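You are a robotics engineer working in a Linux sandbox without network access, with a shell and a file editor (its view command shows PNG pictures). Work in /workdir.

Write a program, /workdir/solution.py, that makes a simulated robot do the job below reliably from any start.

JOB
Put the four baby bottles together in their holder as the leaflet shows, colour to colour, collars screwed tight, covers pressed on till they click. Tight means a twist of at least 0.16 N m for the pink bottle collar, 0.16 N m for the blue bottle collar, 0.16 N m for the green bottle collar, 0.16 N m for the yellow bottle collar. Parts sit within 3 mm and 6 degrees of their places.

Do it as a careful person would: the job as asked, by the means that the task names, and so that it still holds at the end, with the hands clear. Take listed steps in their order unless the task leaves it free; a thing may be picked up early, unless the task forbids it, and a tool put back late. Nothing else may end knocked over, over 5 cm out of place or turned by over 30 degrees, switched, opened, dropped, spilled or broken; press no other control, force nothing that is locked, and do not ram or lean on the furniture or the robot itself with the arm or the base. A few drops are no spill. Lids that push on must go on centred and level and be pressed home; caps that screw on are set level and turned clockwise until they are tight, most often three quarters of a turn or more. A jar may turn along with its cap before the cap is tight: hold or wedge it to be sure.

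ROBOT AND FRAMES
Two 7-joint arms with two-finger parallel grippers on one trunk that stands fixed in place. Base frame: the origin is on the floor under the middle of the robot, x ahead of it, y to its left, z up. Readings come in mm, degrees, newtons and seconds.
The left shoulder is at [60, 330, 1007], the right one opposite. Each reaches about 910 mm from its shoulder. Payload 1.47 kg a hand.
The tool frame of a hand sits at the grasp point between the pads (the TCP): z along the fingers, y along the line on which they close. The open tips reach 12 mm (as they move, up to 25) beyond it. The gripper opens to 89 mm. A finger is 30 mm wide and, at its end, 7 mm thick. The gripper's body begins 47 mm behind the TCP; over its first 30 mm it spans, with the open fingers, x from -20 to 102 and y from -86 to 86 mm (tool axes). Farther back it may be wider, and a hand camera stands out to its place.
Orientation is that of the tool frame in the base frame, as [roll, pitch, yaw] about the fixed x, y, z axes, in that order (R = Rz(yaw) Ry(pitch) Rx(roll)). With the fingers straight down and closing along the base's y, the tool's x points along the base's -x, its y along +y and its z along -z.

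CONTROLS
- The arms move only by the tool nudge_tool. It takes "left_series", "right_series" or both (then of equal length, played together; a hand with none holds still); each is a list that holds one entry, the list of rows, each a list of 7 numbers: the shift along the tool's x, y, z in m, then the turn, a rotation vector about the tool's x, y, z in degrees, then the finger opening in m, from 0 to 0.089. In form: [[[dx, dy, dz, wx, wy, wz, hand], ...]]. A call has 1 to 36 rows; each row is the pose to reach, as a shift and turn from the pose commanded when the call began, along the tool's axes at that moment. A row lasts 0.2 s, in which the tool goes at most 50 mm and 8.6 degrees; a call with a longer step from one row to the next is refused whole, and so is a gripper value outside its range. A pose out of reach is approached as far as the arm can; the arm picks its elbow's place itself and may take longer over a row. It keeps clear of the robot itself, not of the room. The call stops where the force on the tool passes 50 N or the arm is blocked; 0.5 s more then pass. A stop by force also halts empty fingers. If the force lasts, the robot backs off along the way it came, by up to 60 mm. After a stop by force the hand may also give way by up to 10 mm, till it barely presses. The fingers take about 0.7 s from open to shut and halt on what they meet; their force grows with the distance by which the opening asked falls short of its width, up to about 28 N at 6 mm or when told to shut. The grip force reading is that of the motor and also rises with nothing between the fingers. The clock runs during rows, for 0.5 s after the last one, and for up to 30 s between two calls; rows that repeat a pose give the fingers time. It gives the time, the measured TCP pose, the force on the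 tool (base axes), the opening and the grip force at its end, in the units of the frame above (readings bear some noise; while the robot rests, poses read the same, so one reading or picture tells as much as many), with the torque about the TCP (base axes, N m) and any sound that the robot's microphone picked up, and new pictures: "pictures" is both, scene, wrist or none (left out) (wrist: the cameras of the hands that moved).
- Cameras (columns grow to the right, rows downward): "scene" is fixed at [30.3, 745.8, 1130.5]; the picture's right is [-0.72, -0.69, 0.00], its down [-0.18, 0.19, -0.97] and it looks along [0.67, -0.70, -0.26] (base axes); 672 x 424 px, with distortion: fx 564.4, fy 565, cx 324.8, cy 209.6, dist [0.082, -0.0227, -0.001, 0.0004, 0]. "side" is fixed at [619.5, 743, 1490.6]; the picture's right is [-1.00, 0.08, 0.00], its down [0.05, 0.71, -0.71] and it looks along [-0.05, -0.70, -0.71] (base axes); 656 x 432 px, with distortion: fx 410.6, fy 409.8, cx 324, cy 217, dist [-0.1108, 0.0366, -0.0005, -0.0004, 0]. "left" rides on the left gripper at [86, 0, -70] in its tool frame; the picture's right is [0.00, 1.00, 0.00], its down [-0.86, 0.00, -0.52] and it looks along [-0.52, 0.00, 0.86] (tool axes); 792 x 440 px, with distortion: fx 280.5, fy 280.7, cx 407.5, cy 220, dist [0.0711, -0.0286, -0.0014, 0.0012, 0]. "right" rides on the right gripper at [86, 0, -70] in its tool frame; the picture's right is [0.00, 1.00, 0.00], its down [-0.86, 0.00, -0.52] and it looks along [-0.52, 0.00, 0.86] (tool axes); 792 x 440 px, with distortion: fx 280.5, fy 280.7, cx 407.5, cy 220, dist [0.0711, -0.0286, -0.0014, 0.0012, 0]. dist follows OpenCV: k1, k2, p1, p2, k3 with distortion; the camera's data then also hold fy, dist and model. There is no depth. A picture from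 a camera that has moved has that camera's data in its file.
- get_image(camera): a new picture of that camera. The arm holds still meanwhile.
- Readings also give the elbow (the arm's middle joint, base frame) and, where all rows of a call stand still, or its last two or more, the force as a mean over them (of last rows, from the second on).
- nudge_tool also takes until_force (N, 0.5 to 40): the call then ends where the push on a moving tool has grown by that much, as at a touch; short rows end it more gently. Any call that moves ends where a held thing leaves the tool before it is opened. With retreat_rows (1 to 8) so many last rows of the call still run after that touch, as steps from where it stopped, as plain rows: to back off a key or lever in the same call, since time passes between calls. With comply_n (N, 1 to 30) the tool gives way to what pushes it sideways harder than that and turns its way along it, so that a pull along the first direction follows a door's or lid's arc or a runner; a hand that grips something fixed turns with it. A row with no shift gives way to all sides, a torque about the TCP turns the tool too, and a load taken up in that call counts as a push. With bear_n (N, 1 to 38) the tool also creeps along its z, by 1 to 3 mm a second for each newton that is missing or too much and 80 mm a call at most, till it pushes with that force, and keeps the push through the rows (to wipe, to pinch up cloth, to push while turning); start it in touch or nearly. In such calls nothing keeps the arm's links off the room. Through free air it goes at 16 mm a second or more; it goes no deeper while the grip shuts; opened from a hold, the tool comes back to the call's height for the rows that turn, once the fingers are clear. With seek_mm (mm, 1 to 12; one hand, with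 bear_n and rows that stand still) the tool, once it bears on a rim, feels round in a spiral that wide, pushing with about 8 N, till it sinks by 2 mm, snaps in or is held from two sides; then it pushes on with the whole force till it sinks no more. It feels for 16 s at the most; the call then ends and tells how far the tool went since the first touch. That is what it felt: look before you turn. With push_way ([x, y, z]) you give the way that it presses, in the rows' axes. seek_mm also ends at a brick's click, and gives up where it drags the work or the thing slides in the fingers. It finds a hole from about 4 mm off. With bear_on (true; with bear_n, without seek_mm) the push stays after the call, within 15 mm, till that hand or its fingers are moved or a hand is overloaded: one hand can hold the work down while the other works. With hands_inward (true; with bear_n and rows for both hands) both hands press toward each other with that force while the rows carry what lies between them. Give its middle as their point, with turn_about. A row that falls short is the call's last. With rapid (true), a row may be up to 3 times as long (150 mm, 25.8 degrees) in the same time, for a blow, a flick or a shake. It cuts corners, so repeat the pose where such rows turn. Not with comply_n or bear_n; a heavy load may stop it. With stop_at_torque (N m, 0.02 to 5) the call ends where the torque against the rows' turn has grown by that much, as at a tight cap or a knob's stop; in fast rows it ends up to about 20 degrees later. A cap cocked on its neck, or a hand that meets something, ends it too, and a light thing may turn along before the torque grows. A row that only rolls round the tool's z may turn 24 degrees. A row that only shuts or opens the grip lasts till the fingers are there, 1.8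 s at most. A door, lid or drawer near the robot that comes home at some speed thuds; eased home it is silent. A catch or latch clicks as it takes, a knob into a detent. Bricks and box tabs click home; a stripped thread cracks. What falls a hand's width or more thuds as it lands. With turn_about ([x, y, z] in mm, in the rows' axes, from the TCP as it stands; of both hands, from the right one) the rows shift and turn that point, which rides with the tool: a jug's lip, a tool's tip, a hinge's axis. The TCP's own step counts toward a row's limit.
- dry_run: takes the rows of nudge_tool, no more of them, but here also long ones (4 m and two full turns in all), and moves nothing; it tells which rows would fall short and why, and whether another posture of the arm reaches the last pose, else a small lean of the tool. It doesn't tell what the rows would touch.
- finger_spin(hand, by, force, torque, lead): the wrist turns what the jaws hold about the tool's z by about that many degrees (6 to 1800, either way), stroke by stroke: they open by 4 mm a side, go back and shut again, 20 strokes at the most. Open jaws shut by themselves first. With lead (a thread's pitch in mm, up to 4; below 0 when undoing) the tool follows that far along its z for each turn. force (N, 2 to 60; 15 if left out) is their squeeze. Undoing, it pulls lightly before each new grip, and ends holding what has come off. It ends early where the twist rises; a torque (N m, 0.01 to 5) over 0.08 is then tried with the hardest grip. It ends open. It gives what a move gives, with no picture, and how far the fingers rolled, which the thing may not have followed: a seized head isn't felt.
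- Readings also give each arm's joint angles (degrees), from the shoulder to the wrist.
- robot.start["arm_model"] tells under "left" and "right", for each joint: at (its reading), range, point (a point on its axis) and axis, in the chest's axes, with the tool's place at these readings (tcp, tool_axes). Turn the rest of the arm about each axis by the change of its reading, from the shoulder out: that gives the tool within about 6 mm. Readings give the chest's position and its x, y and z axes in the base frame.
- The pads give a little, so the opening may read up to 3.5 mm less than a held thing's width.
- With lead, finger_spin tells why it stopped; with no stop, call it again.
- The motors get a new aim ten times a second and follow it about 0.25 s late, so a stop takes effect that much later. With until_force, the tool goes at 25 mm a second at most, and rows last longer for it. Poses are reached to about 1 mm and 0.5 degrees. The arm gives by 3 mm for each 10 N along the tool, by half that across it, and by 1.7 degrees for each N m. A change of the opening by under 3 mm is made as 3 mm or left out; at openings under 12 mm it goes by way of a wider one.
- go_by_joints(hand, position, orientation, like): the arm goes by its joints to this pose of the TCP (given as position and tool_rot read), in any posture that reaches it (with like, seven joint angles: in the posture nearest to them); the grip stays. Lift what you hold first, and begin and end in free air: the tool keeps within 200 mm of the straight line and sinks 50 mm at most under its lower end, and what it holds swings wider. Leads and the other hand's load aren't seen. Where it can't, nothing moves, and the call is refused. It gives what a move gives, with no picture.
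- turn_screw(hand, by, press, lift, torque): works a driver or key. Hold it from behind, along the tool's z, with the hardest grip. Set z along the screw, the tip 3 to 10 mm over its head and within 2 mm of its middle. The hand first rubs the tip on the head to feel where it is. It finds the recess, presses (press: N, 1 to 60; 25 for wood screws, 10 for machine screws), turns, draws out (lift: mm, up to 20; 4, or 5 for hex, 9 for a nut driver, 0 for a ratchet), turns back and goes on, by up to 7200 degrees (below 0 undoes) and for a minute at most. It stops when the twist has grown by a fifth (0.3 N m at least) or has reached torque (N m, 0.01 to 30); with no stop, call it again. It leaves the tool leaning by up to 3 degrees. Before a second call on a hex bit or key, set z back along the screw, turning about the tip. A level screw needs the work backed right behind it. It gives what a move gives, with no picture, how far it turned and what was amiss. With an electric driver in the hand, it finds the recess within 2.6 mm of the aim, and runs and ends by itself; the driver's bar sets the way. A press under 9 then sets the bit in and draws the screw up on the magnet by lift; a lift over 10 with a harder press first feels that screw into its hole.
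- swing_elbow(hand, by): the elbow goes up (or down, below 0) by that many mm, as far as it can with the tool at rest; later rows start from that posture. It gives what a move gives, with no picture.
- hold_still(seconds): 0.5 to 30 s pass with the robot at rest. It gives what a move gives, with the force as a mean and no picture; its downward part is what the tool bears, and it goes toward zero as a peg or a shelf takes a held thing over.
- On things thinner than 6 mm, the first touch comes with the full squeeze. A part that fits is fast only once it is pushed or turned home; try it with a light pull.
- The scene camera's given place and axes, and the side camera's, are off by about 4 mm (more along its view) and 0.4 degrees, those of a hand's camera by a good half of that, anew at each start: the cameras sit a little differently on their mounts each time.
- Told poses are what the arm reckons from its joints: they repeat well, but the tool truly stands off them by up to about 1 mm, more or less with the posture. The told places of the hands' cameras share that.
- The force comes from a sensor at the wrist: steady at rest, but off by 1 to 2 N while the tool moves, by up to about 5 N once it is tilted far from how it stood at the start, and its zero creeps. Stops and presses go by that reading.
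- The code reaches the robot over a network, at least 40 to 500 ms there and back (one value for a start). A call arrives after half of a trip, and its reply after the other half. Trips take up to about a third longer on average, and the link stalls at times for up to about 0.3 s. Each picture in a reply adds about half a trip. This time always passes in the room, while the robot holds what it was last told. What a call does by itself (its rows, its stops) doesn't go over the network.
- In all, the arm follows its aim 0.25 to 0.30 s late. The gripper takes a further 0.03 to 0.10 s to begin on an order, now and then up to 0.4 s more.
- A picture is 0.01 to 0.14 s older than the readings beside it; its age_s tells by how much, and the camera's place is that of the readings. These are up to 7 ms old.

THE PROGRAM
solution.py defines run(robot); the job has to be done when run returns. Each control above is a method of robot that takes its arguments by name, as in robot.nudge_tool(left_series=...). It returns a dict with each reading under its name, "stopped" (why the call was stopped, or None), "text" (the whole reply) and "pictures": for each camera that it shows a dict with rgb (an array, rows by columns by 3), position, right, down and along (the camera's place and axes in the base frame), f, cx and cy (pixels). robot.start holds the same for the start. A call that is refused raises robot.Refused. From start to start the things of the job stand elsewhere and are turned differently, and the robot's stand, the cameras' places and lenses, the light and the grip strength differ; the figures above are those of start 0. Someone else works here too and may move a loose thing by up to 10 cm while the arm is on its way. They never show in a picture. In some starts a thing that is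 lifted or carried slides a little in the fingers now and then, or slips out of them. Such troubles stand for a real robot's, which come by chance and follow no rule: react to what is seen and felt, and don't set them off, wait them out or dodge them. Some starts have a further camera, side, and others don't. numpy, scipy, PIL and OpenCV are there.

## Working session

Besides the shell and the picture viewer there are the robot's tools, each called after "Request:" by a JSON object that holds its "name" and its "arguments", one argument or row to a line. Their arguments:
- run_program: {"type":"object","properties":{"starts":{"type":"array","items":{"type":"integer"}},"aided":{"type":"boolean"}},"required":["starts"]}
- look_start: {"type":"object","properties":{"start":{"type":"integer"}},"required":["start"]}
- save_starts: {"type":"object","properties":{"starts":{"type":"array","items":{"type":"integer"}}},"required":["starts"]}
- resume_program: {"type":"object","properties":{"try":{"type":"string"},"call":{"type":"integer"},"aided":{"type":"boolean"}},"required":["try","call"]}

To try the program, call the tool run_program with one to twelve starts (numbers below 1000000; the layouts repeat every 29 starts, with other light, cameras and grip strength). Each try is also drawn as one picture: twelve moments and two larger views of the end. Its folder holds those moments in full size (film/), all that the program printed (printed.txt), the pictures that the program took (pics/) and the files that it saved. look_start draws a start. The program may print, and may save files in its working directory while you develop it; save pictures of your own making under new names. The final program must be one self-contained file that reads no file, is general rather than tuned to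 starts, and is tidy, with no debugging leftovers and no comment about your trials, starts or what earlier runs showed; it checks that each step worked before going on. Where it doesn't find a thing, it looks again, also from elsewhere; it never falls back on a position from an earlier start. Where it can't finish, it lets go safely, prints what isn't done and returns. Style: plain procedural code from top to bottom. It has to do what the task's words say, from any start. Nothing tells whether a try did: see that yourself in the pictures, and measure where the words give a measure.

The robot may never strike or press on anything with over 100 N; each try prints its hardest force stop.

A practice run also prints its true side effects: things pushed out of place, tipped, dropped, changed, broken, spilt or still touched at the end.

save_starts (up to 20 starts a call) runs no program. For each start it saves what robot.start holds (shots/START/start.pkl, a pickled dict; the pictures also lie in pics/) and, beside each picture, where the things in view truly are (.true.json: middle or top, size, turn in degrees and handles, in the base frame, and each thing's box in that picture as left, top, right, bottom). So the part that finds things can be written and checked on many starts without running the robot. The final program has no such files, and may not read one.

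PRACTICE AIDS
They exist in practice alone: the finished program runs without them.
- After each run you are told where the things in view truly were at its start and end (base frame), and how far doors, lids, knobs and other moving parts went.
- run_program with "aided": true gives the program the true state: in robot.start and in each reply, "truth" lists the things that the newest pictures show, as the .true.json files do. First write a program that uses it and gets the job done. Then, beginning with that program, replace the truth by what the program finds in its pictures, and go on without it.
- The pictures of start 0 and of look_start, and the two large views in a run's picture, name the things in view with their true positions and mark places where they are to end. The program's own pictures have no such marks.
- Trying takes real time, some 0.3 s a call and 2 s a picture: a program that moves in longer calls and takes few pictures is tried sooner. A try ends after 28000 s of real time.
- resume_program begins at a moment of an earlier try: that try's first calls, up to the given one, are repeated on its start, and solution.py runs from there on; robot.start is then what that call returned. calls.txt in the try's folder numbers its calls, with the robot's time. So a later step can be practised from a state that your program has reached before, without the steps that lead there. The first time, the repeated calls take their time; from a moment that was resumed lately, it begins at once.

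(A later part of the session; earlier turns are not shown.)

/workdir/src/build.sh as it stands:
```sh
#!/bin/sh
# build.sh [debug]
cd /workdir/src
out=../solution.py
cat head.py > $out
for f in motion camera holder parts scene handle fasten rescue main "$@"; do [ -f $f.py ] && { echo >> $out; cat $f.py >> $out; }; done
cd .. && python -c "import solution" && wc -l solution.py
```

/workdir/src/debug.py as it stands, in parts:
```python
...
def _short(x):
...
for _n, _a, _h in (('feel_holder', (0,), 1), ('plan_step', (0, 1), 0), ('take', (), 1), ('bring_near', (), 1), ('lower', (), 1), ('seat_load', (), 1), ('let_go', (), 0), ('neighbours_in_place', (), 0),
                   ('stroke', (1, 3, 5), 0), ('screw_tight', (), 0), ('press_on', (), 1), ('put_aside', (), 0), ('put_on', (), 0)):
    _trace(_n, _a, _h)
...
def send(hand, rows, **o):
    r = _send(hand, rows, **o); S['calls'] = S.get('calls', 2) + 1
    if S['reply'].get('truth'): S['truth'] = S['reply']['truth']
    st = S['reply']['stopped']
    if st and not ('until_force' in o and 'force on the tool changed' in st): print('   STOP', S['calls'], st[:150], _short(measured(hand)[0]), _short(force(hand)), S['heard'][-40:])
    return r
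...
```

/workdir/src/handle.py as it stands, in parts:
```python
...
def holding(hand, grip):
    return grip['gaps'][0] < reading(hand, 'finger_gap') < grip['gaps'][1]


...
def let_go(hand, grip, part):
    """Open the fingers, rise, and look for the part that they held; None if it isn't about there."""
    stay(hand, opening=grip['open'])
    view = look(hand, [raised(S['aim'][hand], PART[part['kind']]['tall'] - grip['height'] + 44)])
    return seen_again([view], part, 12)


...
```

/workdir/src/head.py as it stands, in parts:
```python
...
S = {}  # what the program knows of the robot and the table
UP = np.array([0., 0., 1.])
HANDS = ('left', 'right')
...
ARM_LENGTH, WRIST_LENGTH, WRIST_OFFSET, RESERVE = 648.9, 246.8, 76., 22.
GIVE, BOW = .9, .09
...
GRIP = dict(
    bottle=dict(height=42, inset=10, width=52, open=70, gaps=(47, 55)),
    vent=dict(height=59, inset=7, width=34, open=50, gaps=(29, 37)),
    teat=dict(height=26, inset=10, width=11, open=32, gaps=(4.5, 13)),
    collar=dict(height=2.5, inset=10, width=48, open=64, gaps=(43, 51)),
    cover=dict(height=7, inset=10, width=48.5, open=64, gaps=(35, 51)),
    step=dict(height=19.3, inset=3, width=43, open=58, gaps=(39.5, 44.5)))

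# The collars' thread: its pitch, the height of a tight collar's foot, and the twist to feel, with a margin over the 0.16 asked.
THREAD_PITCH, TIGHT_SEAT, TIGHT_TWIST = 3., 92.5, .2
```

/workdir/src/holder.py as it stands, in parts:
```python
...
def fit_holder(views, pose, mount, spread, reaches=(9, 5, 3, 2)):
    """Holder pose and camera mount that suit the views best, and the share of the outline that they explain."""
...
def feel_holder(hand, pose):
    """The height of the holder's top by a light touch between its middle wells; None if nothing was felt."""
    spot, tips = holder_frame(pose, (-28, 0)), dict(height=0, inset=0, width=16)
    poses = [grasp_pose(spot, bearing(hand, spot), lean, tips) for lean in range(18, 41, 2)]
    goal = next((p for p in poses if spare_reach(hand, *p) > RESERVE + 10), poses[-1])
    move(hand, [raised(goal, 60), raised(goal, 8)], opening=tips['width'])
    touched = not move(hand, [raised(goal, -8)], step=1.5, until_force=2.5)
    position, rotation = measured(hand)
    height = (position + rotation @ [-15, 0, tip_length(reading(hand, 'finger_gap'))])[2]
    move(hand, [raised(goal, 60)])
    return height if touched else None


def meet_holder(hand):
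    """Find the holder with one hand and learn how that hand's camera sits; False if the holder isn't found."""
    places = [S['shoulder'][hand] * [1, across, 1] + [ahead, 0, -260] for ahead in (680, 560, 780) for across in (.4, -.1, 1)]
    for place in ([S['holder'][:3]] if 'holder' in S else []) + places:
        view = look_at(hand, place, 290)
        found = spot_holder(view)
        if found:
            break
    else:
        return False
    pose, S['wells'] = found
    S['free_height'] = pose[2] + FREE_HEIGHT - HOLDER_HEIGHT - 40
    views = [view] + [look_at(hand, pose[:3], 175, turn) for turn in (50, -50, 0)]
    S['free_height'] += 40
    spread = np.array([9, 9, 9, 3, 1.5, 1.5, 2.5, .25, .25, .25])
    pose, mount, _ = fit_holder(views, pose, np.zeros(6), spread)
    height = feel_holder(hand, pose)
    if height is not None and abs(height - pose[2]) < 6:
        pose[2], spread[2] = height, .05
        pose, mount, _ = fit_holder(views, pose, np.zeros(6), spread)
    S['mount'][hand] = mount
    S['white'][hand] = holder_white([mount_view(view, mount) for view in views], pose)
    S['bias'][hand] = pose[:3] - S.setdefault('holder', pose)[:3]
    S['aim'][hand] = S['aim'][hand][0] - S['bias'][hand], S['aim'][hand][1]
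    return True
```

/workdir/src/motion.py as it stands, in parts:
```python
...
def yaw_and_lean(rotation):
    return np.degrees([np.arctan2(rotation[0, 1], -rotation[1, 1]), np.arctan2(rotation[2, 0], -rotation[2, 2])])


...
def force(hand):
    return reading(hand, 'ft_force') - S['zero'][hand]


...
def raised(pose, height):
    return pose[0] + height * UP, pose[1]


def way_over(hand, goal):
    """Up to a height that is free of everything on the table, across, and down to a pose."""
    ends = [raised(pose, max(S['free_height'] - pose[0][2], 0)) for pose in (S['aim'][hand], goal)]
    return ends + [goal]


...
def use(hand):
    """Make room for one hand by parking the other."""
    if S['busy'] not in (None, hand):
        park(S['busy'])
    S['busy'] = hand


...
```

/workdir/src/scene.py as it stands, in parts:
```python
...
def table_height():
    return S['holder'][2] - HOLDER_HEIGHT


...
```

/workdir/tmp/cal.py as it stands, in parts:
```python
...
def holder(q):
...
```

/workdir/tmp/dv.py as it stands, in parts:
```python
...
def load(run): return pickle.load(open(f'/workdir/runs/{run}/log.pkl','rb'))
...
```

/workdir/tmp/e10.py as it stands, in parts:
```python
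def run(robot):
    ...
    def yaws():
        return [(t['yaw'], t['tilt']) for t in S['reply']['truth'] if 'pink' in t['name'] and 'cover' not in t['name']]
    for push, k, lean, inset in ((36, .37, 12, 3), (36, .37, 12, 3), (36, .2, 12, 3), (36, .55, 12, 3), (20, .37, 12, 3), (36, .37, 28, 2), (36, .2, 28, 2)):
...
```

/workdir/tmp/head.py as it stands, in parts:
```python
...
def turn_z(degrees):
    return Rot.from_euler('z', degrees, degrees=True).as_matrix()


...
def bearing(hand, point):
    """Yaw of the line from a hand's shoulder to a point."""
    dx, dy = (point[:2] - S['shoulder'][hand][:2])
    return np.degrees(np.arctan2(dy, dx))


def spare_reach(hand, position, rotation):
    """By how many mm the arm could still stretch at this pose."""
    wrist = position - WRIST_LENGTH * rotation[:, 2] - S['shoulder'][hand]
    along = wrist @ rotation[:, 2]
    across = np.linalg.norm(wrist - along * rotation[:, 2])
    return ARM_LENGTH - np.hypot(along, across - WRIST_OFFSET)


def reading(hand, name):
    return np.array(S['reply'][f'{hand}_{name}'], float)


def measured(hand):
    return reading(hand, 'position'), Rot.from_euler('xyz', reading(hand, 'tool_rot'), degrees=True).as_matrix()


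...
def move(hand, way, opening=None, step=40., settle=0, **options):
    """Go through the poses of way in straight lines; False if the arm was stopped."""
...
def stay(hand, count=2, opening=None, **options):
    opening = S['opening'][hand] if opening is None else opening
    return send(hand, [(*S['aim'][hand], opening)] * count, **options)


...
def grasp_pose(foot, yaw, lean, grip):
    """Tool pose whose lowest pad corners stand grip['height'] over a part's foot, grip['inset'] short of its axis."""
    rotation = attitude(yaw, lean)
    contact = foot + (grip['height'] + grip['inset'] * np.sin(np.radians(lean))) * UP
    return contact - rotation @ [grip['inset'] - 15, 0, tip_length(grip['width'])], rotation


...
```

```bash
cd /workdir
python - <<'E'
s=open('src/holder.py').read()
s=s.replace("""    move(hand, [raised(goal, 60), raised(goal, 8)], opening=tips['width'])
    touched = not move(hand, [raised(goal, -8)], step=1.5, until_force=2.5)""","""    move(hand, [raised(goal, 60), raised(goal, 18)], opening=tips['width'])
    touched = not move(hand, [raised(goal, -18)], step=1.5, until_force=2.5)""")
s=s.replace("spread = np.array([9, 9, 9, 3, 1.5, 1.5, 2.5, .25, .25, .25])","spread = np.array([9, 9, 9, 3, 1.5, 1.5, 5, .25, .25, .25])")
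s=s.replace("""    if height is not None and abs(height - pose[2]) < 6:
        pose[2], spread[2] = height, .05
        pose, mount, _ = fit_holder(views, pose, np.zeros(6), spread)
""","""    if height is not None:
        pose[2], spread[2] = height, .05
        pose, mount, _ = fit_holder(views, pose, np.zeros(6), spread, (16, 9, 5, 3, 2))
""")
open('src/holder.py','w').write(s)
s=open('src/head.py').read()
s=s.replace("""    step=dict(height=19.3, inset=3, width=43, open=58, gaps=(39.5, 44.5)))""","""    ledge=dict(height=18.5, inset=3, width=43, open=56, gaps=(39, 44.5)))""")
s=s.replace("""# The collars' thread: its pitch, the height of a tight collar's foot, and the twist to feel, with a margin over the 0.16 asked.
THREAD_PITCH, TIGHT_SEAT, TIGHT_TWIST = 3., 92.5, .2""","""# A tight collar: the height of its foot, and the twist to feel, with a margin over the 0.16 asked.
TIGHT_SEAT, TIGHT_TWIST = 92.5, .2""")
open('src/head.py','w').write(s)
E
cat > src/fasten.py <<'E'

# ---------------------------------------------------------------- screwing and pressing

def bear(hand, foot, yaws, grip, push):
    """Push down with the grip on the upright line through foot while turning through yaws; False if the arm was stopped.

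    The arm bows outward under a push, so it aims inward by a part of that."""
    height, lean = S['aim'][hand][0][2], yaw_and_lean(S['aim'][hand][1])[1]
    centre = foot - BOW * push * turn_z(bearing(hand, foot))[:, 0]
    poses = [grasp_pose(centre, yaw, lean, grip) for yaw in yaws]
    return send(hand, [(np.r_[position[:2], height], rotation, S['opening'][hand]) for position, rotation in poses], bear_n=push)


def ease(hand, foot, grip):
    """Take the push off and bring the bottle upright again."""
    for _ in range(2):
        if bear(hand, foot, [yaw_and_lean(S['aim'][hand][1])[0]] * 7, grip, 1):
            break


def twist(hand, foot, rest):
    """The twist that holds the hand back from turning clockwise about the upright line through foot."""
    return (reading(hand, 'ft_torque') - rest + np.cross(measured(hand)[0] - foot, force(hand)) / 1000)[2]


def land_on_ledge(hand, foot, yaw, lean):
    """Swing to a yaw and set the fingertips on the ledge of a collar. Returns the height of its foot as felt; None with no touch."""
    grip = GRIP['ledge']
    swing = np.linspace(yaw_and_lean(S['aim'][hand][1])[0], yaw, 13)
    move(hand, [grasp_pose(foot + 3.5 * UP, turn, lean, grip) for turn in swing], opening=grip['open'])
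    stay(hand, opening=grip['width'] + 2.5)
    S['zero'][hand] = reading(hand, 'ft_force').clip(-4, 4)
    pose = grasp_pose(foot, yaw, lean, grip)
    if reading(hand, 'finger_gap') > grip['width'] + 3.3 or move(hand, [raised(pose, -5)], step=1, until_force=3):
        return None
    return foot[2] + measured(hand)[0][2] - pose[0][2]


def stroke(hand, foot, yaws, push):
    """Grip the collar over its ledge and turn it through the yaws, pushing down. Returns the twists felt at those reached."""
    grip, rest, twists = GRIP['ledge'], reading(hand, 'ft_torque'), []
    stay(hand, opening=grip['width'] - 7)
    if holding(hand, grip):
        if bear(hand, foot, [yaws[0]] * 8, grip, push):
            for start, end in zip(yaws, yaws[1:]):
                if not bear(hand, foot, np.linspace(start, end, int(abs(start - end) / 6) + 2)[1:], grip, push) or not holding(hand, grip):
                    break
                twists.append(twist(hand, foot, rest))
        ease(hand, foot, grip)
    stay(hand, opening=grip['open'])
    return twists


def screw_tight(collar):
    """Turn a collar down and tighten it, while a push on it keeps its bottle from turning in the well."""
    foot, span, grip = collar['foot'].copy(), 44, GRIP['ledge']

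    def reaches(hand, lean):
        poses = [grasp_pose(foot, bearing(hand, foot) + turn, lean, grip) for turn in (-span, 0, span)]
        return min(spare_reach(hand, *pose) for pose in poses) > RESERVE

    lean, _, hand = min(((lean, hand != S['busy'], hand) for hand, lean in product(HANDS, range(20, 41, 2)) if reaches(hand, lean)),
                        default=(40, 0, S['busy']))
    use(hand)
    yaws = bearing(hand, foot) + np.linspace(span, -span, 5)
    move(hand, way_over(hand, raised(grasp_pose(foot, yaws[0], lean, grip), 30)), opening=grip['open'])
    tight_height, push, free, felt = table_height() + TIGHT_SEAT, 31, [], 0
    for _ in range(16):
        height = land_on_ledge(hand, foot, yaws[0], lean)
        if height is None:
            foot[2] += 2.5 if reading(hand, 'finger_gap') > grip['width'] + 3.3 and measured(hand)[0][2] > grasp_pose(foot, yaws[0], lean, grip)[0][2] else 0
            continue
        foot[2] = height
        twists = stroke(hand, foot, yaws, push)
        if len(twists) == 4 and len(free) < 3:
            free.append(twists)
        idle = np.median(free, axis=0).clip(-.08, .06) if free else np.zeros(4)
        felt += np.sum(twists - idle[:len(twists)] > TIGHT_TWIST)
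        if felt >= 3:
            break
    collar['foot'] = np.r_[foot[:2], tight_height]
    return felt >= 3 and foot[2] < tight_height + 2.5, let_go(hand, grip, collar)


def press_on(hand, foot):
    """Push the cover in the hand home, harder each time till it clicks."""
    for push in (20, 27, 34):
        if not clicked():
            bear(hand, foot, [yaw_and_lean(S['aim'][hand][1])[0]] * 10, GRIP['cover'], push)
    ease(hand, foot, GRIP['cover'])
    return clicked()


def clicked():
    return 'snap' in S['heard'] or 'click' in S['heard']
E
python - <<'E'
s=open('/workdir/src/debug.py').read()
s=s.replace("('stroke', (1, 3, 5), 0)","('stroke', (1,), 1)")
s+='''
_twist, _land = twist, land_on_ledge
def _angles(foot):
    ts = [t for t in S['reply'].get('truth') or [] if np.linalg.norm(np.array(t['centre'][:2]) - foot[:2]) < 12 and ('collar' in t['name'] or 'baby' in t['name'])]
    return ' '.join('%s%.0f/z%.1f/t%s' % ('C' if 'collar' in t['name'] else 'B', t['turned'], t['centre'][2], t['tilt']) for t in ts)
def twist(hand, foot, rest):
    r = _twist(hand, foot, rest)
    if _angles(foot): print('      tw %.2f gap %.1f F%s' % (r, reading(hand, 'finger_gap'), _short(force(hand))), _angles(foot))
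    return r
def land_on_ledge(hand, foot, yaw, lean):
    r = _land(hand, foot, yaw, lean)
    if r is None: print('   NO LEDGE', _short(foot), 'gap %.1f' % reading(hand, 'finger_gap'), _angles(foot))
    return r
'''
open('/workdir/src/debug.py','w').write(s)
import pickle
L=pickle.load(open('/workdir/runs/020_start30/log.pkl','rb')); print(L[-1]['truth'][0])
E
```

```text
{'name': 'pink baby bottle', 'centre': [752.0, 221.0, 794.0], 'size': [52.0, 52.0, 98.0], 'yaw': 138.0, 'tilt': 0, 'foot_top_z': [745.0, 843.0]}
```

```bash
cd /workdir && python - <<'E'
s=open('src/fasten.py').read()
a=s.index("def land_on_ledge"); b=s.index("def stroke")
s=s[:a]+'''def land_on_ledge(hand, foot, yaw, lean):
    """Swing to a yaw and set the fingertips on a collar's ledge. Returns whether they got there, and how high its foot seems to be."""
    grip = GRIP['ledge']
    swing = np.linspace(yaw_and_lean(S['aim'][hand][1])[0], yaw, 13)
    move(hand, [grasp_pose(foot + 3.5 * UP, turn, lean, grip) for turn in swing], opening=grip['open'])
    stay(hand, opening=grip['width'] + 2.5)
    S['zero'][hand] = reading(hand, 'ft_force').clip(-4, 4)
    if reading(hand, 'finger_gap') > grip['width'] + 3.3:
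        stay(hand, opening=grip['open'])
        return False, foot[2] + 3
    pose = grasp_pose(foot, yaw, lean, grip)
    touched = not move(hand, [raised(pose, -5)], step=1, until_force=3)
    return touched, foot[2] + measured(hand)[0][2] - pose[0][2]


'''+s[b:]
a=s.index("        height = land_on_ledge("); b=s.index("        if len(twists) == 4")
s=s[:a]+'''        landed, height = land_on_ledge(hand, foot, yaws[0], lean)
        foot[2] = np.clip(height, tight_height - 3, tight_height + 12)
        twists = stroke(hand, foot, yaws, push) if landed else []
'''+s[b:]
open('src/fasten.py','w').write(s)
s=open('src/debug.py').read()
s=s.replace("t['turned']","t['yaw']").replace("if r is None: print('   NO LEDGE'","if not r[0]: print('   NO LEDGE'").replace("'%s%.0f/z%.1f/t%s'","'%s%.0f/z%.0f/t%s'")
open('src/debug.py','w').write(s)
E
src/build.sh debug
```

```text
1182 solution.py
```

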